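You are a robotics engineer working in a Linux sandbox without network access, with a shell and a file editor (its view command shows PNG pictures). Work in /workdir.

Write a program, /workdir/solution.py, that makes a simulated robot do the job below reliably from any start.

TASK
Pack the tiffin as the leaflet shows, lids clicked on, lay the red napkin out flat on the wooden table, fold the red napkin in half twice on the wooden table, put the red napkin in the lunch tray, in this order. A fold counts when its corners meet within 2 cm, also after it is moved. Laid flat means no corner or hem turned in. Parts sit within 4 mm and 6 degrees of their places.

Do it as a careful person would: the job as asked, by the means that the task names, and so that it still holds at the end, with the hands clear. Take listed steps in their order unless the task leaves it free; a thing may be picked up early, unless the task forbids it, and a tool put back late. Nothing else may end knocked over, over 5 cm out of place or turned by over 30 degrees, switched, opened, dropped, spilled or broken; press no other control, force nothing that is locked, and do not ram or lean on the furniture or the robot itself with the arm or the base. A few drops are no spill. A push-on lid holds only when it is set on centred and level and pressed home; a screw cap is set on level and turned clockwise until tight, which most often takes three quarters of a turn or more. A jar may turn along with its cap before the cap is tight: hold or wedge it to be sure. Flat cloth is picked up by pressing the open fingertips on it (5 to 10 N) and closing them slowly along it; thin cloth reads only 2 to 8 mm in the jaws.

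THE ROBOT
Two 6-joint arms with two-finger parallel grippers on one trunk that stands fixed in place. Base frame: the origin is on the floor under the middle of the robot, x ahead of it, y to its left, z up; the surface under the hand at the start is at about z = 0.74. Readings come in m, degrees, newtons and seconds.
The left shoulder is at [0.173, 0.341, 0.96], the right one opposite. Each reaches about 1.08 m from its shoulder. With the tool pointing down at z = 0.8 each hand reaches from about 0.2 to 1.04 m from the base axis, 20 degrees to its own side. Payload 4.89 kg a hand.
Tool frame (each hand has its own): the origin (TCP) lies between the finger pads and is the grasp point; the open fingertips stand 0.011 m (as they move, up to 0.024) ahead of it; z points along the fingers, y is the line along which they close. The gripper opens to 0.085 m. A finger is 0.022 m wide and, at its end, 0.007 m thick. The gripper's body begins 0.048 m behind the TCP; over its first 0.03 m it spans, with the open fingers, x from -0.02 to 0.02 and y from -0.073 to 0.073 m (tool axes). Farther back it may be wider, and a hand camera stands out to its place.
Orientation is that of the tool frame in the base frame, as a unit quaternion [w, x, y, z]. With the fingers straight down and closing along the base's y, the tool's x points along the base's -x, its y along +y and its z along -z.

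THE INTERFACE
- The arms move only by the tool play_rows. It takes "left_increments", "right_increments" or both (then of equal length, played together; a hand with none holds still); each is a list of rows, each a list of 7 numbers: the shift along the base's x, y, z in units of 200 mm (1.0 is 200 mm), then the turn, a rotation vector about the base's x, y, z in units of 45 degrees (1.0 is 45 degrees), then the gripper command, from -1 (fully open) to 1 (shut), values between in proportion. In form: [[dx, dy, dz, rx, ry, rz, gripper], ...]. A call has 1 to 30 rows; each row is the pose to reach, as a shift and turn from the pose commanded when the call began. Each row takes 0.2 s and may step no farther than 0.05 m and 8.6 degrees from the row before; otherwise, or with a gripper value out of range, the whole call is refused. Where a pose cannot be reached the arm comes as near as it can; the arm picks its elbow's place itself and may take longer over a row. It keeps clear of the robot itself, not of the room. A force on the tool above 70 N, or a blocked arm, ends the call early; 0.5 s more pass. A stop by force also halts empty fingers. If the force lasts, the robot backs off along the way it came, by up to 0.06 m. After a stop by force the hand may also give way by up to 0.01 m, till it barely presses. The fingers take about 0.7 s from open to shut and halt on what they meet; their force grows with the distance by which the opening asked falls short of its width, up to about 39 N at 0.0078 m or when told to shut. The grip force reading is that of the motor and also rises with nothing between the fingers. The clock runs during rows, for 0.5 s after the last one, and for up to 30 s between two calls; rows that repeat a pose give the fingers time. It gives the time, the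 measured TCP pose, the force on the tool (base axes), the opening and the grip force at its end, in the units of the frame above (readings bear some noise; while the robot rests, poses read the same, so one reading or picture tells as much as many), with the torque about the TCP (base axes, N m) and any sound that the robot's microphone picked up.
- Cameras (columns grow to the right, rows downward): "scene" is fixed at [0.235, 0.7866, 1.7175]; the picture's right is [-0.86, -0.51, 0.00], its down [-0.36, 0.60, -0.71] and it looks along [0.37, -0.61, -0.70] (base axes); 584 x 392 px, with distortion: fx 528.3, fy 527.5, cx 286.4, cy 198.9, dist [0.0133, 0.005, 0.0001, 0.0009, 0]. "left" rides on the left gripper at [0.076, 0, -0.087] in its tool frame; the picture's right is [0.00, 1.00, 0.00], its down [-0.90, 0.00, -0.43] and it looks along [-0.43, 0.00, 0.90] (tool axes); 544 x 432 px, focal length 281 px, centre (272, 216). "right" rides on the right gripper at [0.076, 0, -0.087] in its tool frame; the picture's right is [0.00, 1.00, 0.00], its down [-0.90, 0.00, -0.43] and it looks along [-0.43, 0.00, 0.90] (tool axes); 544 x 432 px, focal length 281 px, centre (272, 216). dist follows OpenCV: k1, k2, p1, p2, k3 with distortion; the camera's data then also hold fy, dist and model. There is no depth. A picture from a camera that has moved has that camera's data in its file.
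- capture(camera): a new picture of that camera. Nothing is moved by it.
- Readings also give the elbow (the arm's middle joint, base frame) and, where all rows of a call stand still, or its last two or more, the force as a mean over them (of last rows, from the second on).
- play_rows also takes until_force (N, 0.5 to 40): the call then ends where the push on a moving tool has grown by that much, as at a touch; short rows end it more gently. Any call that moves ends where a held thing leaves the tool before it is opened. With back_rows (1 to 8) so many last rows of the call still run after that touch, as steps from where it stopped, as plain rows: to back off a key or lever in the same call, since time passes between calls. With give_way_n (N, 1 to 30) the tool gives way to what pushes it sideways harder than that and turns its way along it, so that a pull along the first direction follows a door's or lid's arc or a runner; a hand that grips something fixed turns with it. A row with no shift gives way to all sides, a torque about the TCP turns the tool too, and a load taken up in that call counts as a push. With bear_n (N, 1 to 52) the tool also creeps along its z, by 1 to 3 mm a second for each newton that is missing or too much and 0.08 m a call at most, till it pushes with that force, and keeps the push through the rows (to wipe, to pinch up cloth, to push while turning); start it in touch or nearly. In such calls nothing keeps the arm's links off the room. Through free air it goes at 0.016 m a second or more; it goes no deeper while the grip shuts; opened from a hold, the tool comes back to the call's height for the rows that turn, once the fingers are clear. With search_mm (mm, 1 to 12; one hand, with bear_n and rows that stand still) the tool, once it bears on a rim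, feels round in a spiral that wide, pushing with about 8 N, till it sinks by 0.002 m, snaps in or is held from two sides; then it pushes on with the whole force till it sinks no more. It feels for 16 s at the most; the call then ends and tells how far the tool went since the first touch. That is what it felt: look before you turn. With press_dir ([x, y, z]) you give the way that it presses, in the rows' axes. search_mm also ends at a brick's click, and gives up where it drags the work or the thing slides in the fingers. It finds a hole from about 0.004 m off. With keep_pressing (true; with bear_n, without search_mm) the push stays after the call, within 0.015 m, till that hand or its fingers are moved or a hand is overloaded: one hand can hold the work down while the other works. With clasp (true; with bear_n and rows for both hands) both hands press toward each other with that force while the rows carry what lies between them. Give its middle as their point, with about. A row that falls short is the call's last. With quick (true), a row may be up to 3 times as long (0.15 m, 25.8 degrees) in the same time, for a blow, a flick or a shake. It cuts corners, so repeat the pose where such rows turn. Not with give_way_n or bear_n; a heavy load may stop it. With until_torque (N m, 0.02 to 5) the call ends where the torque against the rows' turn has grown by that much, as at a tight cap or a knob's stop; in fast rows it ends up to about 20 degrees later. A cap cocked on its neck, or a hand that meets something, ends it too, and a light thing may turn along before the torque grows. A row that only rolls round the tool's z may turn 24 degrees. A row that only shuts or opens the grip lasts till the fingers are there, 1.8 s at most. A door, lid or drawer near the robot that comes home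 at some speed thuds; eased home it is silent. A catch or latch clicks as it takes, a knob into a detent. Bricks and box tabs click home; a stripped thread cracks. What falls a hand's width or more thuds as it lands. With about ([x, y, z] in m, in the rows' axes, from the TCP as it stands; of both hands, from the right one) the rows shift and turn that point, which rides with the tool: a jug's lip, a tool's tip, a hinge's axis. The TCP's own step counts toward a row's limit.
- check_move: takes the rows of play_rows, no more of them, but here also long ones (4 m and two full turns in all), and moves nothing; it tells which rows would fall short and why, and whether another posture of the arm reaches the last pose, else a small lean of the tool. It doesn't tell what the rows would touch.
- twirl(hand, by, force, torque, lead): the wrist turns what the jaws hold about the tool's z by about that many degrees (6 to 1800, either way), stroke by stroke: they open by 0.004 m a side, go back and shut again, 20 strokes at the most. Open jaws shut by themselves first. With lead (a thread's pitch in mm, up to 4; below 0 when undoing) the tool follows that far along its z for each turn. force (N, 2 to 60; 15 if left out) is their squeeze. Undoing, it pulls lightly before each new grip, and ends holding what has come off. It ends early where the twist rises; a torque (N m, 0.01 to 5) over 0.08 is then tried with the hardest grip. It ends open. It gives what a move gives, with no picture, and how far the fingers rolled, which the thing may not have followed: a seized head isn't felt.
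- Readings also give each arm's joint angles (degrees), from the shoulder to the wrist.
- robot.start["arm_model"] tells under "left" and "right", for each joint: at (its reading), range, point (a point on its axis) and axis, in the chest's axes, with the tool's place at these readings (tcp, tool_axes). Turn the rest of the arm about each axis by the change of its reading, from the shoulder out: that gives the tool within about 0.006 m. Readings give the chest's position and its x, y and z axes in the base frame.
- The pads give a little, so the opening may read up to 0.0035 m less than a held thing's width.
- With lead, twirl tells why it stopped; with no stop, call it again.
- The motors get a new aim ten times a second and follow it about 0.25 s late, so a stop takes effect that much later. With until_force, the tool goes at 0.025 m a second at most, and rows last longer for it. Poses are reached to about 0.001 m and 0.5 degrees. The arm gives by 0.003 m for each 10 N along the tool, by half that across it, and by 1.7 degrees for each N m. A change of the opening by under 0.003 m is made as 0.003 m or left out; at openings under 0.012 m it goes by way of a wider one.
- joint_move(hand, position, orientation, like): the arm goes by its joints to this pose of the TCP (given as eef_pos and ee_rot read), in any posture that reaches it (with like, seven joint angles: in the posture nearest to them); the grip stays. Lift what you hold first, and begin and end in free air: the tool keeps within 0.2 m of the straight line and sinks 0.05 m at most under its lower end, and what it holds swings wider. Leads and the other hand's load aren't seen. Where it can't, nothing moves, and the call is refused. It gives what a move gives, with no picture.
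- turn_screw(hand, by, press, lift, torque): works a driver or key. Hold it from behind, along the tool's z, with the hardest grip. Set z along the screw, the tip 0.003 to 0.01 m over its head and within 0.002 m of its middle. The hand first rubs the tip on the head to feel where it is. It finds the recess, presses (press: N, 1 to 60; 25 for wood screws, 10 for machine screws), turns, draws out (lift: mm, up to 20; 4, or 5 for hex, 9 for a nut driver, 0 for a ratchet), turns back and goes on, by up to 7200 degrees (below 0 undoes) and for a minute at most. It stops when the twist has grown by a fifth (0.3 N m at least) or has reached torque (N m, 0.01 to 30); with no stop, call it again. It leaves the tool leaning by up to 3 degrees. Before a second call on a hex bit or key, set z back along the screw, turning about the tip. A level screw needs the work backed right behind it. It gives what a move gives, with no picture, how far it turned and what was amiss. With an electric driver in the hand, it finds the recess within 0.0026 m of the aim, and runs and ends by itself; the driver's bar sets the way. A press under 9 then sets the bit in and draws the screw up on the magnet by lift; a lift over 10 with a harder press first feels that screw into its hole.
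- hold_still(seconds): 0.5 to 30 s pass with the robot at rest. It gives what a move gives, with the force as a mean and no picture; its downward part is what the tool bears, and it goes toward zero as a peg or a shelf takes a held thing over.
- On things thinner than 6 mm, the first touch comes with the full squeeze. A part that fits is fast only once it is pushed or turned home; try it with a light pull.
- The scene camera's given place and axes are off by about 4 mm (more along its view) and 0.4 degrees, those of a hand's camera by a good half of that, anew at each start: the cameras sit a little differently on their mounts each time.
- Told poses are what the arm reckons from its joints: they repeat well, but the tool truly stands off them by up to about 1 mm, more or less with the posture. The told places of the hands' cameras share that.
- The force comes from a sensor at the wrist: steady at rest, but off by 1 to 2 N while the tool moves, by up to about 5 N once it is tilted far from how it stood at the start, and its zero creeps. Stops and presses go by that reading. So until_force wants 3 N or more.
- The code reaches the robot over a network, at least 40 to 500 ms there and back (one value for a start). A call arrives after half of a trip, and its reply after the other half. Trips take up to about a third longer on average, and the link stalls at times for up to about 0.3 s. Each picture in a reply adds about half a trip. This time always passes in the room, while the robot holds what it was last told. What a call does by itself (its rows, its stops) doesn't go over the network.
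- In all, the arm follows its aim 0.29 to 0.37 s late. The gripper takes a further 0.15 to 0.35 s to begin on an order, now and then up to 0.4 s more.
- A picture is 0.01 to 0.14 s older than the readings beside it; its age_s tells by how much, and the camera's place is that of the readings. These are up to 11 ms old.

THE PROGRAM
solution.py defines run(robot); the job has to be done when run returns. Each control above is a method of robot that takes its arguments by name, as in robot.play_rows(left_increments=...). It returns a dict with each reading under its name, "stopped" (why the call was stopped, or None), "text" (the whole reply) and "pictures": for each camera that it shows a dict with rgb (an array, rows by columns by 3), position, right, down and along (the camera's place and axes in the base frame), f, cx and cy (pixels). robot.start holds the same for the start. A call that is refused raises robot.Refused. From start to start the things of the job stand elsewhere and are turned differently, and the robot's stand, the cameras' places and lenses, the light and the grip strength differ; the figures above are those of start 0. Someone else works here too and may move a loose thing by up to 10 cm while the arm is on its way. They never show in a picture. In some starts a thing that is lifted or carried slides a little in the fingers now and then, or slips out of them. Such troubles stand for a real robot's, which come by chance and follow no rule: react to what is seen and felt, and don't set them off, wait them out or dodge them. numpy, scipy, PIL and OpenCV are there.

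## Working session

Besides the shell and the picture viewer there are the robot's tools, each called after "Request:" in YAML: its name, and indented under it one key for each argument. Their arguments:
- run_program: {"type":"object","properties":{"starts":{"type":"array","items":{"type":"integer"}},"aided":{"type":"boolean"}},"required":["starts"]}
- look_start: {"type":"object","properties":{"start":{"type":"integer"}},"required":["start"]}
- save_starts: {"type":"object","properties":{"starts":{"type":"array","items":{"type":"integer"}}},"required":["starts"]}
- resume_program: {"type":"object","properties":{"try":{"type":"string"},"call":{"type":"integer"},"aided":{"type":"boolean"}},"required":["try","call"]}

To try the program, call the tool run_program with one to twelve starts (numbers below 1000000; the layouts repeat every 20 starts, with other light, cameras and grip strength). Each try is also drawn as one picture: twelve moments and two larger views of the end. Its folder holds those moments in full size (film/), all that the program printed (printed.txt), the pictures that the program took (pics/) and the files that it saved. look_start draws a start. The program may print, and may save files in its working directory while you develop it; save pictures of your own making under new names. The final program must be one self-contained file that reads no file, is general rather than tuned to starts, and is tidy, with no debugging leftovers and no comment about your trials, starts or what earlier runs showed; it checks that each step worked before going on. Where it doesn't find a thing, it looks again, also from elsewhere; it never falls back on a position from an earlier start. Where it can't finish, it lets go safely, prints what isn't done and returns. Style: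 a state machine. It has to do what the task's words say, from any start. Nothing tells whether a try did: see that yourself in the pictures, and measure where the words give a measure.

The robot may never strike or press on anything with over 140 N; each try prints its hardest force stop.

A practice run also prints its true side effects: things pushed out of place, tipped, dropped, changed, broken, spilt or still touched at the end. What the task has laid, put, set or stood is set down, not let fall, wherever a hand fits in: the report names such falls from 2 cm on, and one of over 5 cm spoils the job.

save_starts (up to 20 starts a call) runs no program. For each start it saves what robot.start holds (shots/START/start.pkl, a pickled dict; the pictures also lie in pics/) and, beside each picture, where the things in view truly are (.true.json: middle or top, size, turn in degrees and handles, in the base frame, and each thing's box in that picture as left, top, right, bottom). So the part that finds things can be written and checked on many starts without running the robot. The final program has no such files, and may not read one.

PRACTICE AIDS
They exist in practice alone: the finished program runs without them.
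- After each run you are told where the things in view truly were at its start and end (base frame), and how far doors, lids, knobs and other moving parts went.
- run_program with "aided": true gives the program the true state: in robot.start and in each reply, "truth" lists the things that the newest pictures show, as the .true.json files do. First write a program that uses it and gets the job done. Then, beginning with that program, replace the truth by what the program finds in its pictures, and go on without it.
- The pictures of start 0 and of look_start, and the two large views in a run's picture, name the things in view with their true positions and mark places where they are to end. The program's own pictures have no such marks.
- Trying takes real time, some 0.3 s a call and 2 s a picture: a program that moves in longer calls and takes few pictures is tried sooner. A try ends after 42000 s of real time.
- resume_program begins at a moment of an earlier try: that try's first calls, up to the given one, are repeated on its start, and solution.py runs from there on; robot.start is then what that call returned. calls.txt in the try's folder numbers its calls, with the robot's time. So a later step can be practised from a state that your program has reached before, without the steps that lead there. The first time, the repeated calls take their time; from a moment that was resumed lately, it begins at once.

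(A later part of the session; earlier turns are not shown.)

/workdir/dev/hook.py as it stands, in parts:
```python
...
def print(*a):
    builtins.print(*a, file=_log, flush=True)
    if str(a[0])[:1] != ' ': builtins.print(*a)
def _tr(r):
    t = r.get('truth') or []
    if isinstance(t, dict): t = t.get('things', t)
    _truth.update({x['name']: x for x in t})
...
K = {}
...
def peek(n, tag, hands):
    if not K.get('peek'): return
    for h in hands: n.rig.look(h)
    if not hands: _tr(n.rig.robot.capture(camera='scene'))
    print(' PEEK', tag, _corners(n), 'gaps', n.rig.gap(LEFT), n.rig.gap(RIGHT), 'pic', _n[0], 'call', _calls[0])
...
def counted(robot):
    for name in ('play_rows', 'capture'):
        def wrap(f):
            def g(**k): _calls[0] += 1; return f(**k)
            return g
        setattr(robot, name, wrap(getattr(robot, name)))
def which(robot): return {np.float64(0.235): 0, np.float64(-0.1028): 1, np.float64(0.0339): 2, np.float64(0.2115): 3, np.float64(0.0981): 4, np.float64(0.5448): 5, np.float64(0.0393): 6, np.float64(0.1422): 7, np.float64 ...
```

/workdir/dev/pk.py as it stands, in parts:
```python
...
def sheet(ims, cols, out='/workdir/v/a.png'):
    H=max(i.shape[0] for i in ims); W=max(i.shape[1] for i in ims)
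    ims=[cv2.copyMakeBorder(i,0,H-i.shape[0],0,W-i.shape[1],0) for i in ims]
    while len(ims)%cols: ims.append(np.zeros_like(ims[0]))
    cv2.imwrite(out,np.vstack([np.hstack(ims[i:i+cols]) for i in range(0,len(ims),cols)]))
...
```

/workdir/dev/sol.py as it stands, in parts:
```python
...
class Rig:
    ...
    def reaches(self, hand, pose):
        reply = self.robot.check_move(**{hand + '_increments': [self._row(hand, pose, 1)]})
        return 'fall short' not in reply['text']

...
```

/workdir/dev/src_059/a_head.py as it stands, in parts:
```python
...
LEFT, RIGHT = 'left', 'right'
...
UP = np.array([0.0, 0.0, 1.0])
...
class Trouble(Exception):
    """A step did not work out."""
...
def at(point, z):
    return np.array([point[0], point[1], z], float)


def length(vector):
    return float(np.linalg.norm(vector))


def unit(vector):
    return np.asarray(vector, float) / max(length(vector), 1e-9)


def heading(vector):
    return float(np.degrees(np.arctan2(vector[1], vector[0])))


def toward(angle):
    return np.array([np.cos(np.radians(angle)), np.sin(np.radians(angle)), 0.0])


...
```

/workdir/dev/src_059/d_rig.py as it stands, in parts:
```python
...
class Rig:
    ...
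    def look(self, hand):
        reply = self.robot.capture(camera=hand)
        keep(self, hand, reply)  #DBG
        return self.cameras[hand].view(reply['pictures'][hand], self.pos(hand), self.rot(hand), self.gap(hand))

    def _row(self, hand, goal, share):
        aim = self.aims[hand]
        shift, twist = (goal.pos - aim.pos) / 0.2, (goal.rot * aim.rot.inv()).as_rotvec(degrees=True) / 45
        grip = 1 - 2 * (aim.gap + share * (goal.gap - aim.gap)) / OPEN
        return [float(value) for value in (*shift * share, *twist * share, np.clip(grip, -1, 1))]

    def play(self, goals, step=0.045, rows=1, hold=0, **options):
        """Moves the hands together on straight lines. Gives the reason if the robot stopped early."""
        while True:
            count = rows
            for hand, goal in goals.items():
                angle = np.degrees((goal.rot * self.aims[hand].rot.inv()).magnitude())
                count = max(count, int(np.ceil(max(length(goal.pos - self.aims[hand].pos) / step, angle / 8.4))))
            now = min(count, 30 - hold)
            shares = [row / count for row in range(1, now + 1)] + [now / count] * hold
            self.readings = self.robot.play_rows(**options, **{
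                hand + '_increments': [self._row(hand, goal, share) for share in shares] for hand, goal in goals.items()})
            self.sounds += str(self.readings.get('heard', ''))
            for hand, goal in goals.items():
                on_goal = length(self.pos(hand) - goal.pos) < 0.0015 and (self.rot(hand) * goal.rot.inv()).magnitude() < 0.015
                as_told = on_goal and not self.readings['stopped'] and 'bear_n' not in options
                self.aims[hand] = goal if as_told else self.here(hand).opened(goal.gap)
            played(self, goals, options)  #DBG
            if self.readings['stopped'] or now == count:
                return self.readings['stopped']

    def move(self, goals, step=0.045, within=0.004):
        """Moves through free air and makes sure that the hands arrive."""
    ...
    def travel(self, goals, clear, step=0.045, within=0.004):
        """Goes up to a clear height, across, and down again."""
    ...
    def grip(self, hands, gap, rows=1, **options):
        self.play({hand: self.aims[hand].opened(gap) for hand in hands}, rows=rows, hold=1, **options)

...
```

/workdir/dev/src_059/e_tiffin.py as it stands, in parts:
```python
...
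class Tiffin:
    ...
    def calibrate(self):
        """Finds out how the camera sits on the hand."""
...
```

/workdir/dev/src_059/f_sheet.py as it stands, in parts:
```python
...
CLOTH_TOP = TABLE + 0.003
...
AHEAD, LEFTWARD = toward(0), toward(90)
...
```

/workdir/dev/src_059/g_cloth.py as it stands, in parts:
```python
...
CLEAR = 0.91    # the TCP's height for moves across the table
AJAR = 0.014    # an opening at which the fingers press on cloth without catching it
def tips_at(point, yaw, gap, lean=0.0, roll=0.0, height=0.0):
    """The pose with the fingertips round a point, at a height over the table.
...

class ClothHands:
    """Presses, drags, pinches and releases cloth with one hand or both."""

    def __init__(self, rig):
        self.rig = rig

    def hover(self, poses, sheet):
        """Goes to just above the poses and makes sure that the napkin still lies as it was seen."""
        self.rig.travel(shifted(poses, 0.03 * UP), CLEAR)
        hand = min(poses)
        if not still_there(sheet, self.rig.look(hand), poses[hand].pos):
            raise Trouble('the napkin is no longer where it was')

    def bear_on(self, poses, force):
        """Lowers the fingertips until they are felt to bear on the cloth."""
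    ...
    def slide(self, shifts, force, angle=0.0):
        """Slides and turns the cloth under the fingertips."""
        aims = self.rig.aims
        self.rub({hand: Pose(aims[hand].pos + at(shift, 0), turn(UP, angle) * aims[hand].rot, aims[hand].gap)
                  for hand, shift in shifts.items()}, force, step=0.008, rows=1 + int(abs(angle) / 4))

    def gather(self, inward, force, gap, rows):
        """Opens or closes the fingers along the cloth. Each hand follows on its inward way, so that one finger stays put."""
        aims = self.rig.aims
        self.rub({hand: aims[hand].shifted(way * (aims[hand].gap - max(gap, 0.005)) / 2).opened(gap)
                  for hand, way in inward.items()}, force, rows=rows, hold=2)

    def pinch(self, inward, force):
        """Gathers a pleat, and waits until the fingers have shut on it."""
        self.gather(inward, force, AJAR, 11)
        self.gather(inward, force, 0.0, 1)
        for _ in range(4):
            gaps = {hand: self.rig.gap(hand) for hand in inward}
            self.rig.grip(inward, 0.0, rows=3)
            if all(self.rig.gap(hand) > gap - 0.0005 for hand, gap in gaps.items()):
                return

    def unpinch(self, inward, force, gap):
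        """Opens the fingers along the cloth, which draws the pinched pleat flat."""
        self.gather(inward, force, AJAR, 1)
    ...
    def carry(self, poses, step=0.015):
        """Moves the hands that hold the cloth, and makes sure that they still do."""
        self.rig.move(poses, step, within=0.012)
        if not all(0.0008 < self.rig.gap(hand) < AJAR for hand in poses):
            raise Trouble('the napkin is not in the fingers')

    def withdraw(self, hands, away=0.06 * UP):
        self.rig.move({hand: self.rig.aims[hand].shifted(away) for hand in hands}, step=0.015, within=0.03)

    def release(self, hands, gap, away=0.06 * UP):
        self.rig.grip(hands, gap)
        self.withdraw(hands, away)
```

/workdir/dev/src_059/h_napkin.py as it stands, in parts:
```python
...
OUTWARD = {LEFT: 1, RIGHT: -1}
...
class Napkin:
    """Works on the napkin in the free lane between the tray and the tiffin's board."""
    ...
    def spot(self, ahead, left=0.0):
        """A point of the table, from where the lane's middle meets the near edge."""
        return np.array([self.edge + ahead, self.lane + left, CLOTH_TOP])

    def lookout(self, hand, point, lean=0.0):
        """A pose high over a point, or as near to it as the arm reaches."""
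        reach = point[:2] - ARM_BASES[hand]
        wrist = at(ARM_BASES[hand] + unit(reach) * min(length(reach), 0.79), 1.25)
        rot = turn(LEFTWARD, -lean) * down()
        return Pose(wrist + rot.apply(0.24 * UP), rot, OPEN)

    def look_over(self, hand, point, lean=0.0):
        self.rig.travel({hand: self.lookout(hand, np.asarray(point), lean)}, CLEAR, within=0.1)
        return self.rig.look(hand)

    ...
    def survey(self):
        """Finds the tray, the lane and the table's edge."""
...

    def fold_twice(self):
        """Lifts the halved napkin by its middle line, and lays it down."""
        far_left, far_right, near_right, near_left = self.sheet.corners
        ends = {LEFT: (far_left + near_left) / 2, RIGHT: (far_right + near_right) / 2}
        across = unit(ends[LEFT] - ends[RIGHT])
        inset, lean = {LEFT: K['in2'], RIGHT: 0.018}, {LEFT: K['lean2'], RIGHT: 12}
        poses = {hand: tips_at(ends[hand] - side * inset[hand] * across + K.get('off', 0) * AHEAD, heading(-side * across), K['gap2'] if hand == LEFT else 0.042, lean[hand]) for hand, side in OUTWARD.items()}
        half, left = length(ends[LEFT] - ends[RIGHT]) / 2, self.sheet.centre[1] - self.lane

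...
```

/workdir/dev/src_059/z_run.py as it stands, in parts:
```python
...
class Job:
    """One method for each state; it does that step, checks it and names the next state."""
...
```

View /workdir/runs/059_start9/film.png

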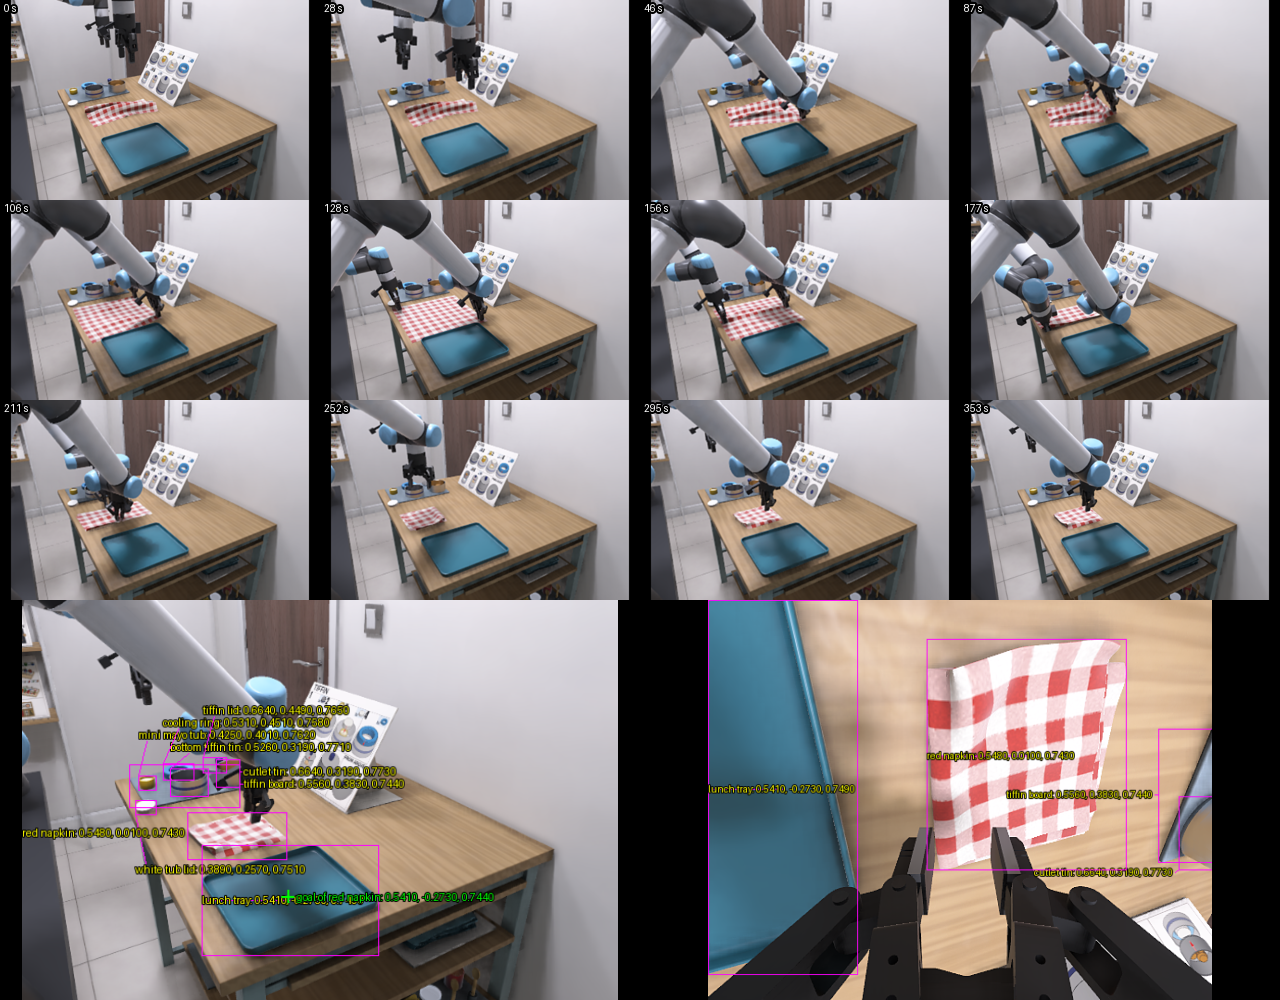

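```bash
cd /workdir && python3 - <<'EOF'
p='src/d_rig.py'; s=open(p).read()
s=s.replace('''    def play(self, goals, step=0.045''','''    def reaches(self, goals):
        reply = self.robot.check_move(**{hand + '_increments': [self._row(hand, goal, share) for share in (0.5, 1)]
                                         for hand, goal in goals.items()})
        return 'fall short' not in reply['text']

    def play(self, goals, step=0.045''')
open(p,'w').write(s)
p='src/h_napkin.py'; s=open(p).read()
s=s[:s.index('    def fold_twice')]+'''    def side_by_side(self, points, tilt, height=0.0, gap=0.0):
        """The poses of both hands, closing along x, with the wrists tilted forward or, below zero, back."""
        yaw = heading(points[LEFT] - points[RIGHT]) - 90
        return {hand: tips_at(points[hand], yaw - 90 * side, gap, 10, side * tilt, height) for hand, side in OUTWARD.items()}

    def best_tilt(self, points, tilts, height=0.0):
        for tilt in tilts:
            if self.rig.reaches(self.side_by_side(points, tilt, height)):
                print(' PEEK tilt', tilt)  #DBG
                return tilt
        raise Trouble('the hands cannot reach the place')

    def take_near_end(self):
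        """Draws the napkin's near end over the table's edge, and takes all its layers by their faces."""
        near_right, near_left = self.sheet.corners[2:]
        over, depth = K['over'], K['depth']
        hems = {LEFT: near_left + 0.02 * unit(near_right - near_left), RIGHT: near_right + 0.02 * unit(near_left - near_right)}
        poses = self.side_by_side(moved(hems, 0.045 * AHEAD), 0, gap=AJAR)
        self.hands.hover(poses, self.sheet)
        self.hands.bear_on(poses, 5)
        self.hands.slide({hand: (self.edge - over - hem[0]) * AHEAD for hand, hem in hems.items()}, 5)
        self.hands.withdraw(poses, 0.03 * UP)
        peek(self, 'over', poses)  #DBG
        points = {hand: at([self.edge - over + depth, hem[1]], CLOTH_TOP) for hand, hem in hems.items()}
        tilt = self.best_tilt(moved(points, -0.015 * AHEAD), range(K['tilt0'], -20, 4))
        sin, cos = -np.sin(np.radians(tilt)), np.cos(np.radians(tilt))

        def lower_tips_at(ahead, height, gap):
            return self.side_by_side(moved(points, (ahead + cos * gap / 2) * AHEAD), tilt, height + sin * gap / 2, gap)

        under = -depth * cos - 0.008
        gap = (0.014 - under) / sin
        self.rig.move(lower_tips_at(-depth - 0.008, 0.012, gap), 0.02, within=0.01)
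        self.rig.move(lower_tips_at(-depth - 0.004, under, gap), 0.01)
        self.rig.move(lower_tips_at(-depth * (1 - sin), under, gap), 0.006)
        peek(self, 'under', poses)  #DBG
        self.rig.move(lower_tips_at(-0.002, 0.006, 0.025), 0.004)
        peek(self, 'scoop', poses)  #DBG
        self.rig.move(lower_tips_at(0.001, 0.008, 0.0), 0.004)
        self.hands.shut(poses)
        peek(self, 'shut', poses)  #DBG
        return points, {hand: points[hand] - hems[hand] - depth * AHEAD for hand in points}

    def fold_twice(self):
        """Carries the near end of the halved napkin over to its far end."""
        starts, drawn = self.take_near_end()
        far_left, far_right = self.sheet.corners[:2] + [drawn[LEFT], drawn[RIGHT]]
        across = unit(far_right - far_left)
        end = far_left + 0.02 * across - (K['depth'] + 0.003) * AHEAD
        ends = {LEFT: end, RIGHT: end + length(starts[LEFT] - starts[RIGHT]) * across}

        def between(share):
            return {hand: starts[hand] + share * (ends[hand] - starts[hand]) for hand in starts}

        for share, tilt, height in ((0.08, -30, 0.05), (0.3, -15, 0.11), (0.55, 0, 0.125)):
            self.hands.carry(self.side_by_side(between(share), tilt, height))
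        peek(self, 'up2', starts)  #DBG
        tilt = self.best_tilt(moved(ends, 0.025 * AHEAD), range(K['tilt1'], -20, -5), 0.03)
        self.hands.carry(self.side_by_side(between(0.85), tilt * 0.7, 0.075))
        self.hands.carry(self.side_by_side(ends, tilt, 0.014), 0.01)
        peek(self, 'down2', starts)  #DBG
        self.rig.move(self.side_by_side(moved(ends, 0.008 * AHEAD), tilt, 0.018, 0.03), 0.004, within=0.02)
        peek(self, 'open2', starts)  #DBG
        self.rig.move(self.side_by_side(moved(ends, 0.03 * AHEAD), tilt - 5, 0.018, 0.03), 0.006, within=0.02)
        peek(self, 'off2', starts)  #DBG
        self.rig.move(self.side_by_side(moved(ends, 0.03 * AHEAD), min(tilt - 15, 0), 0.07, 0.03), within=0.03)

    # -- putting it in the tray

    def tray_yaw(self):
        return (heading(self.tray[1] - self.tray[0]) + 45) % 90 - 45

    def turn_round(self):
        """Slides the folded napkin round, so that its hems face the robot."""
        far_left, far_right = self.sheet.corners[:2]
        poses = {RIGHT: tips_at(self.sheet.centre, 90, 0.08)}
        self.rig.travel({LEFT: self.lookout(LEFT, self.spot(0.1, 0.35))}, CLEAR, within=0.1)
        self.hands.hover(poses, self.sheet)
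        self.hands.bear_on(poses, 6)
        self.hands.slide({RIGHT: self.spot(0.135, np.clip(-self.lane, -0.04, 0.06)) - self.sheet.centre}, 6)
        for _ in range(2):
            self.hands.slide({RIGHT: 0 * UP}, 6, (-90 - heading(far_left - far_right)) / 2)
        self.hands.release(poses, 0.08)

    def put_in_tray(self):
        """Lifts the folded napkin by its hems, stands its crease in the tray and lays it down from there."""
        starts, _ = self.take_near_end()
        along, half = toward(self.tray_yaw()), length(starts[LEFT] - starts[RIGHT]) / 2

        def in_tray(ahead):
            return {hand: self.tray.mean(0) + ahead * along + side * half * np.cross(UP, along) for hand, side in OUTWARD.items()}

        self.hands.carry(self.side_by_side(moved(starts, 0.03 * AHEAD), -35, 0.07))
        self.hands.carry(self.side_by_side(moved(starts, 0.13 * AHEAD), -35, 0.195))
        peek(self, 'up3', [])  #DBG
        tilt = self.best_tilt(in_tray(0.085), range(-25, -70, -10), 0.195)
        self.hands.carry(self.side_by_side(in_tray(0.085), tilt, 0.195))
        self.hands.carry(self.side_by_side(in_tray(0.085), tilt, 0.155))
        peek(self, 'stand3', starts)  #DBG
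        last = self.best_tilt(in_tray(-0.075), range(K['tilt3'], 0, 5), 0.018)
        self.hands.carry(self.side_by_side(in_tray(0.0), (tilt + last) / 2, 0.1))
        self.hands.carry(self.side_by_side(in_tray(-0.055), last, 0.018), 0.01)
        peek(self, 'down3', starts)  #DBG
        self.rig.move(self.side_by_side(in_tray(-0.063), last, 0.02, 0.03), 0.004, within=0.02)
        peek(self, 'open3', starts)  #DBG
        self.rig.move(self.side_by_side(in_tray(-0.085), last + 5, 0.022, 0.03), 0.006, within=0.02)
        peek(self, 'off3', starts)  #DBG
        self.rig.move(self.side_by_side(in_tray(-0.085), -10, 0.08, 0.03), within=0.05)
        self.rig.travel({LEFT: self.lookout(LEFT, self.spot(0.1, 0.2))}, CLEAR, within=0.1)
        self.look_over(RIGHT, self.tray.mean(0))
        peek(self, 'end', [RIGHT])  #DBG


'''
open(p,'w').write(s)
p='src/g_cloth.py'; s=open(p).read()
s=s.replace('''        self.gather(inward, force, 0.0, 1)
        for _ in range(4):
            gaps = {hand: self.rig.gap(hand) for hand in inward}
            self.rig.grip(inward, 0.0, rows=3)
''','''        self.gather(inward, force, 0.0, 1)
        self.shut(inward)

    def shut(self, hands):
        """Waits until the fingers have shut on the cloth."""
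        for _ in range(4):
            gaps = {hand: self.rig.gap(hand) for hand in hands}
            self.rig.grip(hands, 0.0, rows=3)
''').replace('''        """Gathers a pleat, and waits until the fingers have shut on it."""
''','''        """Gathers a pleat between the fingers."""
''').replace('''class ClothHands:''','''def moved(points, shift):
    return {hand: point + shift for hand, point in points.items()}


class ClothHands:''')
open(p,'w').write(s)
EOF
cat > dev/x.py <<'EOF'
def run(robot):
    counted(robot); _tr(robot.start); K['peek'] = 1; i = which(robot)
    v = [dict(over=0.019, depth=0.018), dict(over=0.026, depth=0.025)][i % 2]
    v.update(tilt0=[-45, -45, -33][i % 3], tilt1=[40, 40, 20, 20][i % 4], tilt3=-35)
    K.update(v); print(' K', v)
    job = Job(robot); job.survey(); job.calibrate()
    print(' MOUNT', job.rig.cameras[LEFT].mount.round(5).tolist())
    n = Napkin(job.rig, job.tiffin); n.survey()
    try:
        for step in (n.spread, n.shake_out, n.square_up, n.square_up, n.fold_once, n.fold_twice, n.turn_round, n.put_in_tray):
            n.look()
            if step == n.turn_round and n.sheet.share > 0.33: return
            if step != n.square_up or abs(n.sheet.skew) > 0.005: step()
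    except Trouble as e: print(step.__name__, e); peek(n, 'trouble', [LEFT, RIGHT])
EOF
sed -i "s/('play_rows', 'capture')/('play_rows', 'capture', 'check_move')/" dev/hook.py
dev/build.sh dev/x.py
```

```text
1569 solution.py
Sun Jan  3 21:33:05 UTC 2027
```

Request:
run_program:
  starts: [0,1,2,3,4,5,6,7,8,9,10,11]
  aided: true

```text
start 0: the program ran to its end; ended at 327 s after 224 calls; force stops 0; side effects: none; picture: runs/061_start0/film.png
truly, at the start (base frame, m): bottom tiffin tin middle [0.676, 0.269, 0.771], turned -90.0 degrees; mini mayo tub middle [0.575, 0.343, 0.762], turned 104.0 degrees; cooling ring middle [0.681, 0.401, 0.758], turned -90.0 degrees; cutlet tin middle [0.814, 0.269, 0.773], turned -90.0 degrees; white tub lid middle [0.556, 0.26, 0.755], turned -48.0 degrees; tiffin lid middle [0.814, 0.399, 0.765], turned -90.0 degrees; red napkin middle [0.734, 0.007, 0.754], its own corners [[0.901, 0.091, 0.741], [0.894, -0.089, 0.744], [0.569, -0.078, 0.741], [0.573, 0.087, 0.742]], 40% lying open; wooden table top [0.892, 0.005, 0.74], turned -90.0 degrees; lunch tray top [0.665, -0.324, 0.744], turned -89.0 degrees; lunch tray middle [0.665, -0.324, 0.749], turned -89.0 degrees
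truly, at the end (base frame, m): bottom tiffin tin middle [0.676, 0.269, 0.771], turned -90.0 degrees; mini mayo tub middle [0.575, 0.343, 0.762], turned 104.0 degrees; cooling ring middle [0.681, 0.401, 0.758], turned -90.0 degrees; cutlet tin middle [0.814, 0.269, 0.773], turned -90.0 degrees; white tub lid middle [0.556, 0.26, 0.755], turned -48.0 degrees; tiffin lid middle [0.814, 0.399, 0.765], turned -90.0 degrees; red napkin middle [0.668, -0.324, 0.746], its own corners [[0.584, -0.414, 0.745], [0.584, -0.413, 0.745], [0.59, -0.41, 0.755], [0.583, -0.408, 0.746]], 26% lying open; wooden table top [0.892, 0.005, 0.74], turned -90.0 degrees; lunch tray top [0.665, -0.324, 0.744], turned -89.0 degrees; lunch tray middle [0.665, -0.324, 0.749], turned -89.0 degrees; tiffin board middle [0.706, 0.333, 0.744], turned -90.0 degrees

start 1: the program ran to its end; ended at 233 s after 130 calls; force stops 0; side effects: none; picture: runs/061_start1/film.png
truly, at the start (base frame, m): bottom tiffin tin middle [0.576, 0.119, 0.771], turned -90.0 degrees; mini mayo tub middle [0.446, 0.218, 0.762], turned -34.0 degrees; cooling ring middle [0.581, 0.251, 0.758], turned -90.0 degrees; cutlet tin middle [0.714, 0.119, 0.773], turned -90.0 degrees; white tub lid middle [0.471, 0.113, 0.755], turned 20.0 degrees; tiffin lid middle [0.714, 0.249, 0.765], turned -90.0 degrees; red napkin middle [0.634, -0.143, 0.754], its own corners [[0.801, -0.059, 0.741], [0.794, -0.238, 0.744], [0.469, -0.228, 0.741], [0.473, -0.063, 0.742]], 40% lying open; wooden table top [0.793, -0.145, 0.74], turned -90.0 degrees; lunch tray top [0.591, -0.473, 0.744], turned -90.0 degrees; tiffin board middle [0.606, 0.183, 0.744], turned -90.0 degrees; lunch tray middle [0.591,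 -0.473, 0.749], turned -90.0 degrees; tiffin leaflet middle [0.981, -0.025, 0.873], turned -90.0 degrees
truly, at the end (base frame, m): bottom tiffin tin middle [0.576, 0.119, 0.771], turned -90.0 degrees; mini mayo tub middle [0.446, 0.218, 0.762], turned -34.0 degrees; cooling ring middle [0.581, 0.251, 0.758], turned -90.0 degrees; cutlet tin middle [0.714, 0.119, 0.773], turned -90.0 degrees; white tub lid middle [0.471, 0.113, 0.755], turned 20.0 degrees; tiffin lid middle [0.714, 0.249, 0.765], turned -90.0 degrees; red napkin middle [0.551, -0.149, 0.741], its own corners [[0.728, -0.066, 0.741], [0.728, -0.069, 0.741], [0.387, -0.064, 0.723], [0.381, -0.068, 0.729]], 48% lying open; wooden table top [0.793, -0.145, 0.74], turned -90.0 degrees; lunch tray middle [0.591, -0.473, 0.749], turned -90.0 degrees; tiffin board middle [0.606, 0.183, 0.744], turned -90.0 degrees
fold_twice the napkin is not in the fingers

start 2: the program ran to its end; ended at 328 s after 231 calls; force stops 0; side effects: none; picture: runs/061_start2/film.png
truly, at the start (base frame, m): bottom tiffin tin middle [0.626, 0.169, 0.771], turned -90.0 degrees; mini mayo tub middle [0.539, 0.349, 0.762], turned -172.0 degrees; cooling ring middle [0.631, 0.301, 0.758], turned -90.0 degrees; cutlet tin middle [0.764, 0.169, 0.773], turned -90.0 degrees; white tub lid middle [0.492, 0.264, 0.755], turned -20.0 degrees; tiffin lid middle [0.764, 0.299, 0.765], turned -90.0 degrees; red napkin middle [0.684, -0.093, 0.754], its own corners [[0.851, -0.009, 0.741], [0.844, -0.188, 0.744], [0.519, -0.178, 0.741], [0.523, -0.013, 0.742]], 40% lying open; lunch tray top [0.641, -0.423, 0.744], turned -90.0 degrees; tiffin board middle [0.656, 0.233, 0.744], turned -90.0 degrees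; lunch tray middle [0.641, -0.423, 0.749], turned -90.0 degrees
truly, at the end (base frame, m): bottom tiffin tin middle [0.626, 0.169, 0.771], turned -90.0 degrees; mini mayo tub middle [0.539, 0.349, 0.762], turned -172.0 degrees; cooling ring middle [0.631, 0.301, 0.758], turned -90.0 degrees; cutlet tin middle [0.764, 0.169, 0.773], turned -90.0 degrees; white tub lid middle [0.492, 0.264, 0.755], turned -20.0 degrees; tiffin lid middle [0.764, 0.299, 0.765], turned -90.0 degrees; red napkin middle [0.646, -0.424, 0.747], its own corners [[0.559, -0.505, 0.745], [0.563, -0.506, 0.745], [0.56, -0.51, 0.75], [0.56, -0.51, 0.745]], 27% lying open; wooden table top [0.843, -0.095, 0.74], turned -90.0 degrees; lunch tray top [0.641, -0.423, 0.744], turned -90.0 degrees; lunch tray middle [0.641, -0.423, 0.749], turned -90.0 degrees; tiffin board middle [0.656, 0.233, 0.744], turned -90.0 degrees

start 3: the program ran to its end; ended at 282 s after 186 calls; force stops 0; side effects: none; picture: runs/061_start3/film.png
truly, at the start (base frame, m): bottom tiffin tin middle [0.576, 0.169, 0.771], turned -90.0 degrees; mini mayo tub middle [0.46, 0.103, 0.76], turned 32.0 degrees; cooling ring middle [0.581, 0.301, 0.758], turned -90.0 degrees; cutlet tin middle [0.714, 0.169, 0.773], turned -90.0 degrees; white tub lid middle [0.443, 0.223, 0.755], turned 40.0 degrees; tiffin lid middle [0.714, 0.299, 0.765], turned -90.0 degrees; red napkin middle [0.634, -0.093, 0.754], its own corners [[0.801, -0.009, 0.741], [0.794, -0.189, 0.744], [0.469, -0.178, 0.741], [0.473, -0.013, 0.742]], 40% lying open; wooden table top [0.792, -0.095, 0.74], turned -90.0 degrees; lunch tray top [0.591, -0.423, 0.744], turned -90.0 degrees; tiffin board middle [0.606, 0.233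, 0.744], turned -90.0 degrees; lunch tray middle [0.591, -0.423, 0.749], turned -90.0 degrees; tiffin leaflet middle [0.981, 0.025, 0.873], turned -90.0 degrees
truly, at the end (base frame, m): bottom tiffin tin middle [0.576, 0.169, 0.771], turned -90.0 degrees; mini mayo tub middle [0.46, 0.103, 0.76], turned 32.0 degrees; cooling ring middle [0.581, 0.301, 0.758], turned -90.0 degrees; cutlet tin middle [0.714, 0.169, 0.773], turned -90.0 degrees; tiffin lid middle [0.714, 0.299, 0.765], turned -90.0 degrees; red napkin middle [0.462, -0.048, 0.742], its own corners [[0.378, -0.131, 0.731], [0.379, -0.128, 0.729], [0.382, -0.133, 0.74], [0.379, -0.135, 0.733]], 26% lying open; wooden table top [0.792, -0.095, 0.74], turned -90.0 degrees; lunch tray top [0.591, -0.423, 0.744], turned -90.0 degrees; tiffin board middle [0.606, 0.233, 0.744], turned -90.0 degrees; lunch tray middle [0.591, -0.423, 0.749], turned -90.0 degrees
put_in_tray a hand cannot get to where it should

start 4: the program ran to its end; ended at 328 s after 219 calls; force stops 0; side effects: lunch napkin is still touched; picture: runs/061_start4/film.png
truly, at the start (base frame, m): bottom tiffin tin middle [0.724, 0.168, 0.771], turned -91.0 degrees; mini mayo tub middle [0.609, 0.326, 0.762], turned 130.0 degrees; cooling ring middle [0.732, 0.3, 0.758], turned -91.0 degrees; cutlet tin middle [0.862, 0.166, 0.773], turned -91.0 degrees; white tub lid middle [0.597, 0.097, 0.751], turned -172.0 degrees; tiffin lid middle [0.864, 0.296, 0.765], turned -91.0 degrees; red napkin middle [0.784, -0.093, 0.754], its own corners [[0.951, -0.009, 0.741], [0.944, -0.189, 0.744], [0.619, -0.178, 0.741], [0.623, -0.013, 0.742]], 40% lying open; wooden table top [0.942, -0.095, 0.74], turned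 -90.0 degrees; lunch tray top [0.741, -0.423, 0.744], turned -90.0 degrees; tiffin board middle [0.755, 0.232, 0.744], turned -91.0 degrees
truly, at the end (base frame, m): bottom tiffin tin middle [0.724, 0.168, 0.771], turned -91.0 degrees; mini mayo tub middle [0.609, 0.326, 0.762], turned 130.0 degrees; cooling ring middle [0.732, 0.3, 0.758], turned -91.0 degrees; cutlet tin middle [0.862, 0.166, 0.773], turned -91.0 degrees; white tub lid middle [0.597, 0.097, 0.751], turned -172.0 degrees; tiffin lid middle [0.864, 0.296, 0.765], turned -91.0 degrees; red napkin middle [0.69, -0.053, 0.868], its own corners [[0.671, -0.13, 0.95], [0.674, -0.133, 0.945], [0.671, -0.139, 0.952], [0.672, -0.141, 0.949]], 6% lying open; wooden table top [0.942, -0.095, 0.74], turned -90.0 degrees; tiffin board middle [0.755, 0.232, 0.744], turned -91.0 degrees; lunch tray middle [0.741, -0.423, 0.749], turned -90.0 degrees
put_in_tray the hands cannot reach the place

start 5: the program ran to its end; ended at 359 s after 223 calls; force stops 0; side effects: none; picture: runs/061_start5/film.png
truly, at the start (base frame, m): bottom tiffin tin middle [0.726, 0.277, 0.771], turned -90.0 degrees; mini mayo tub middle [0.581, 0.424, 0.759], turned 161.0 degrees; cooling ring middle [0.731, 0.409, 0.758], turned -90.0 degrees; cutlet tin middle [0.864, 0.277, 0.773], turned -90.0 degrees; white tub lid middle [0.592, 0.307, 0.755], turned -14.0 degrees; tiffin lid middle [0.864, 0.407, 0.765], turned -90.0 degrees; red napkin middle [0.784, 0.007, 0.754], its own corners [[0.951, 0.091, 0.741], [0.944, -0.089, 0.744], [0.619, -0.078, 0.741], [0.623, 0.087, 0.742]], 40% lying open; wooden table top [0.942, 0.005, 0.74], turned -90.0 degrees; lunch tray top [0.741, -0.323,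 0.744], turned -90.0 degrees; lunch tray middle [0.741, -0.323, 0.749], turned -90.0 degrees; tiffin board middle [0.756, 0.341, 0.744], turned -90.0 degrees
truly, at the end (base frame, m): bottom tiffin tin middle [0.726, 0.277, 0.771], turned -90.0 degrees; mini mayo tub middle [0.581, 0.424, 0.759], turned 161.0 degrees; cooling ring middle [0.731, 0.409, 0.758], turned -90.0 degrees; cutlet tin middle [0.864, 0.277, 0.773], turned -90.0 degrees; white tub lid middle [0.592, 0.307, 0.755], turned -14.0 degrees; tiffin lid middle [0.864, 0.407, 0.765], turned -90.0 degrees; red napkin middle [0.759, -0.305, 0.753], its own corners [[0.727, -0.255, 0.744], [0.784, -0.234, 0.744], [0.786, -0.364, 0.767], [0.668, -0.407, 0.746]], 25% lying open; wooden table top [0.942, 0.005, 0.74], turned -90.0 degrees; lunch tray top [0.741, -0.323, 0.744], turned -90.0 degrees; lunch tray middle [0.741, -0.323, 0.749], turned -90.0 degrees; tiffin board middle [0.756, 0.341, 0.744], turned -90.0 degrees

start 6: the program ran to its end; ended at 306 s after 217 calls; force stops 0; side effects: none; picture: runs/061_start6/film.png
truly, at the start (base frame, m): bottom tiffin tin middle [0.626, 0.219, 0.771], turned -90.0 degrees; mini mayo tub middle [0.507, 0.302, 0.762], turned -4.0 degrees; cooling ring middle [0.631, 0.351, 0.758], turned -90.0 degrees; cutlet tin middle [0.764, 0.219, 0.773], turned -90.0 degrees; white tub lid middle [0.507, 0.149, 0.752], turned -59.0 degrees; tiffin lid middle [0.764, 0.349, 0.765], turned -90.0 degrees; red napkin middle [0.684, -0.043, 0.754], its own corners [[0.851, 0.041, 0.741], [0.844, -0.139, 0.744], [0.519, -0.128, 0.741], [0.523, 0.037, 0.742]], 40% lying open; wooden table top [0.842, -0.045, 0.74], turned -90.0 degrees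; lunch tray top [0.641, -0.373, 0.744], turned -90.0 degrees; tiffin board middle [0.656, 0.283, 0.744], turned -90.0 degrees; lunch tray middle [0.641, -0.373, 0.749], turned -90.0 degrees; tiffin leaflet middle [1.031, 0.075, 0.873], turned -90.0 degrees
truly, at the end (base frame, m): bottom tiffin tin middle [0.626, 0.219, 0.771], turned -90.0 degrees; mini mayo tub middle [0.507, 0.302, 0.762], turned -4.0 degrees; cooling ring middle [0.631, 0.351, 0.758], turned -90.0 degrees; cutlet tin middle [0.764, 0.219, 0.773], turned -90.0 degrees; white tub lid middle [0.507, 0.149, 0.752], turned -59.0 degrees; tiffin lid middle [0.764, 0.349, 0.765], turned -90.0 degrees; red napkin middle [0.643, -0.376, 0.746], its own corners [[0.555, -0.459, 0.746], [0.555, -0.458, 0.745], [0.564, -0.462, 0.749], [0.563, -0.464, 0.745]], 27% lying open; wooden table top [0.842, -0.045, 0.74], turned -90.0 degrees; lunch tray top [0.641, -0.373, 0.744], turned -90.0 degrees; lunch tray middle [0.641, -0.373, 0.749], turned -90.0 degrees; tiffin board middle [0.656, 0.283, 0.744], turned -90.0 degrees

start 7: the program ran to its end; ended at 206 s after 135 calls; force stops 0; side effects: none; picture: runs/061_start7/film.png
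truly, at the start (base frame, m): bottom tiffin tin middle [0.623, 0.177, 0.771], turned -90.0 degrees; mini mayo tub middle [0.519, 0.22, 0.762], turned -166.0 degrees; cooling ring middle [0.628, 0.309, 0.758], turned -90.0 degrees; cutlet tin middle [0.761, 0.177, 0.773], turned -90.0 degrees; white tub lid middle [0.524, 0.099, 0.751], turned 71.0 degrees; tiffin lid middle [0.761, 0.307, 0.765], turned -90.0 degrees; red napkin middle [0.684, -0.093, 0.754], its own corners [[0.851, -0.009, 0.741], [0.844, -0.188, 0.744], [0.519, -0.178, 0.741], [0.523, -0.013, 0.742]], 40% lying open; wooden table top [0.843, -0.095, 0.74], turned -90.0 degrees; lunch tray top [0.619, -0.427, 0.744], turned -92.0 degrees; tiffin board middle [0.653, 0.241, 0.744], turned -90.0 degrees; lunch tray middle [0.619, -0.427, 0.749], turned -92.0 degrees
truly, at the end (base frame, m): bottom tiffin tin middle [0.623, 0.177, 0.771], turned -90.0 degrees; mini mayo tub middle [0.519, 0.22, 0.762], turned -166.0 degrees; cooling ring middle [0.628, 0.309, 0.758], turned -90.0 degrees; cutlet tin middle [0.761, 0.177, 0.773], turned -90.0 degrees; white tub lid middle [0.524, 0.099, 0.751], turned 71.0 degrees; tiffin lid middle [0.761, 0.307, 0.765], turned -90.0 degrees; red napkin middle [0.605, -0.099, 0.741], its own corners [[0.789, -0.02, 0.741], [0.781, -0.017, 0.741], [0.432, -0.015, 0.72], [0.434, -0.009, 0.738]], 50% lying open; wooden table top [0.843, -0.095, 0.74], turned -90.0 degrees; lunch tray top [0.619, -0.427, 0.744], turned -92.0 degrees; lunch tray middle [0.619, -0.427, 0.749], turned -92.0 degrees; tiffin board middle [0.653, 0.241, 0.744], turned -90.0 degrees
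fold_twice a hand cannot get to where it should

start 8: the program ran to its end; ended at 367 s after 222 calls; force stops 0; side effects: none; picture: runs/061_start8/film.png
truly, at the start (base frame, m): bottom tiffin tin middle [0.626, 0.169, 0.771], turned -90.0 degrees; mini mayo tub middle [0.48, 0.306, 0.759], turned 49.0 degrees; cooling ring middle [0.631, 0.301, 0.758], turned -90.0 degrees; cutlet tin middle [0.764, 0.169, 0.773], turned -90.0 degrees; white tub lid middle [0.511, 0.09, 0.751], turned 173.0 degrees; tiffin lid middle [0.764, 0.299, 0.765], turned -90.0 degrees; red napkin middle [0.684, -0.093, 0.754], its own corners [[0.851, -0.009, 0.741], [0.844, -0.188, 0.744], [0.519, -0.178, 0.741], [0.523, -0.013, 0.742]], 40% lying open; wooden table top [0.843, -0.095, 0.74], turned -90.0 degrees; lunch tray top [0.641, -0.423, 0.744], turned -90.0 degrees; lunch tray middle [0.641, -0.423, 0.749], turned -90.0 degrees; tiffin board middle [0.656, 0.233, 0.744], turned -90.0 degrees
truly, at the end (base frame, m): bottom tiffin tin middle [0.626, 0.169, 0.771], turned -90.0 degrees; mini mayo tub middle [0.48, 0.306, 0.759], turned 49.0 degrees; cooling ring middle [0.631, 0.301, 0.758], turned -90.0 degrees; cutlet tin middle [0.764, 0.169, 0.773], turned -90.0 degrees; white tub lid middle [0.511, 0.09, 0.751], turned 173.0 degrees; tiffin lid middle [0.764, 0.299, 0.765], turned -90.0 degrees; red napkin middle [0.641, -0.426, 0.747], its own corners [[0.557, -0.502, 0.758], [0.551, -0.495, 0.756], [0.56, -0.512, 0.764], [0.556, -0.511, 0.76]], 26% lying open; wooden table top [0.843, -0.095, 0.74], turned -90.0 degrees; lunch tray top [0.641, -0.423, 0.744], turned -90.0 degrees; lunch tray middle [0.641, -0.423, 0.749], turned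 -90.0 degrees; tiffin board middle [0.656, 0.233, 0.744], turned -90.0 degrees

start 9: the program ran to its end; ended at 200 s after 133 calls; force stops 0; side effects: none; picture: runs/061_start9/film.png
truly, at the start (base frame, m): bottom tiffin tin middle [0.526, 0.319, 0.771], turned -90.0 degrees; mini mayo tub middle [0.425, 0.401, 0.762], turned -75.0 degrees; cooling ring middle [0.531, 0.451, 0.758], turned -90.0 degrees; cutlet tin middle [0.664, 0.319, 0.773], turned -90.0 degrees; white tub lid middle [0.389, 0.257, 0.751], turned -57.0 degrees; tiffin lid middle [0.664, 0.449, 0.765], turned -90.0 degrees; red napkin middle [0.584, 0.057, 0.754], its own corners [[0.751, 0.141, 0.741], [0.744, -0.039, 0.744], [0.419, -0.028, 0.741], [0.423, 0.137, 0.742]], 40% lying open; wooden table top [0.742, 0.055, 0.74], turned -90.0 degrees; lunch tray top [0.541, -0.273, 0.744], turned -90.0 degrees; tiffin board middle [0.556, 0.383, 0.744], turned -90.0 degrees; lunch tray middle [0.541, -0.273, 0.749], turned -90.0 degrees; tiffin leaflet middle [0.931, 0.175, 0.873], turned -90.0 degrees
truly, at the end (base frame, m): bottom tiffin tin middle [0.526, 0.319, 0.771], turned -90.0 degrees; mini mayo tub middle [0.425, 0.401, 0.762], turned -75.0 degrees; cooling ring middle [0.531, 0.451, 0.758], turned -90.0 degrees; cutlet tin middle [0.664, 0.319, 0.773], turned -90.0 degrees; white tub lid middle [0.389, 0.257, 0.751], turned -57.0 degrees; tiffin lid middle [0.664, 0.449, 0.765], turned -90.0 degrees; red napkin middle [0.5, 0.035, 0.741], its own corners [[0.681, 0.116, 0.741], [0.676, 0.115, 0.741], [0.34, 0.113, 0.712], [0.329, 0.124, 0.731]], 49% lying open; wooden table top [0.742, 0.055, 0.74], turned -90.0 degrees; lunch tray top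 [0.541, -0.273, 0.744], turned -90.0 degrees; lunch tray middle [0.541, -0.273, 0.749], turned -90.0 degrees; tiffin board middle [0.556, 0.383, 0.744], turned -90.0 degrees
fold_twice a hand cannot get to where it should

start 10: the program ran to its end; ended at 386 s after 218 calls; force stops 0; side effects: none; picture: runs/061_start10/film.png
truly, at the start (base frame, m): bottom tiffin tin middle [0.607, 0.177, 0.768], turned 86.0 degrees; mini mayo tub middle [0.529, 0.447, 0.76], turned 50.0 degrees; cooling ring middle [0.679, 0.405, 0.758], turned -89.0 degrees; cutlet tin middle [0.813, 0.274, 0.773], turned -89.0 degrees; white tub lid middle [0.575, 0.286, 0.755], turned -89.0 degrees; tiffin lid middle [0.812, 0.404, 0.765], turned -89.0 degrees; red napkin middle [0.734, 0.007, 0.754], its own corners [[0.901, 0.091, 0.741], [0.894, -0.089, 0.744], [0.569, -0.078, 0.741], [0.573, 0.087, 0.742]], 40% lying open; wooden table top [0.892, 0.005, 0.74], turned -90.0 degrees; lunch tray top [0.691, -0.323, 0.744], turned -90.0 degrees; tiffin board middle [0.705, 0.337, 0.744], turned -89.0 degrees; lunch tray middle [0.691, -0.323, 0.749], turned -90.0 degrees
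truly, at the end (base frame, m): bottom tiffin tin middle [0.607, 0.177, 0.768], turned 86.0 degrees; mini mayo tub middle [0.529, 0.447, 0.76], turned 50.0 degrees; cooling ring middle [0.679, 0.405, 0.758], turned -89.0 degrees; cutlet tin middle [0.813, 0.274, 0.773], turned -89.0 degrees; white tub lid middle [0.575, 0.286, 0.755], turned -89.0 degrees; tiffin lid middle [0.812, 0.404, 0.765], turned -89.0 degrees; red napkin middle [0.713, -0.294, 0.752], its own corners [[0.623, -0.388, 0.754], [0.701, -0.242, 0.745], [0.635, -0.392, 0.746], [0.771, -0.263, 0.747]], 25% lying open; wooden table top [0.892, 0.005, 0.74], turned -90.0 degrees; lunch tray top [0.691, -0.323, 0.744], turned -90.0 degrees; lunch tray middle [0.691, -0.323, 0.749], turned -90.0 degrees; tiffin board middle [0.705, 0.337, 0.744], turned -89.0 degrees

start 11: the program ran to its end; ended at 321 s after 214 calls; force stops 0; side effects: none; picture: runs/061_start11/film.png
truly, at the start (base frame, m): bottom tiffin tin middle [0.577, 0.217, 0.771], turned -87.0 degrees; mini mayo tub middle [0.472, 0.372, 0.762], turned -89.0 degrees; cooling ring middle [0.575, 0.349, 0.758], turned -87.0 degrees; cutlet tin middle [0.715, 0.224, 0.773], turned -87.0 degrees; white tub lid middle [0.438, 0.252, 0.754], turned 176.0 degrees; tiffin lid middle [0.708, 0.354, 0.765], turned -87.0 degrees; red napkin middle [0.634, -0.043, 0.754], its own corners [[0.801, 0.041, 0.741], [0.794, -0.138, 0.744], [0.469, -0.128, 0.741], [0.473, 0.037, 0.742]], 40% lying open; wooden table top [0.793, -0.045, 0.74], turned -90.0 degrees; lunch tray top [0.591, -0.373, 0.744], turned -90.0 degrees; tiffin board middle [0.604, 0.282, 0.744], turned -87.0 degrees; lunch tray middle [0.591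, -0.373, 0.749], turned -90.0 degrees; tiffin leaflet middle [0.981, 0.075, 0.873], turned -90.0 degrees
truly, at the end (base frame, m): bottom tiffin tin middle [0.577, 0.217, 0.771], turned -87.0 degrees; mini mayo tub middle [0.472, 0.372, 0.762], turned -89.0 degrees; cooling ring middle [0.575, 0.349, 0.758], turned -87.0 degrees; cutlet tin middle [0.715, 0.224, 0.773], turned -87.0 degrees; white tub lid middle [0.438, 0.252, 0.754], turned 176.0 degrees; tiffin lid middle [0.708, 0.354, 0.765], turned -87.0 degrees; red napkin middle [0.588, -0.37, 0.746], its own corners [[0.506, -0.461, 0.746], [0.508, -0.461, 0.745], [0.509, -0.452, 0.755], [0.506, -0.454, 0.748]], 26% lying open; wooden table top [0.793, -0.045, 0.74], turned -90.0 degrees; lunch tray top [0.591, -0.373, 0.744], turned -90.0 degrees; lunch tray middle [0.591, -0.373, 0.749], turned -90.0 degrees; tiffin board middle [0.604, 0.282, 0.744], turned -87.0 degrees
```

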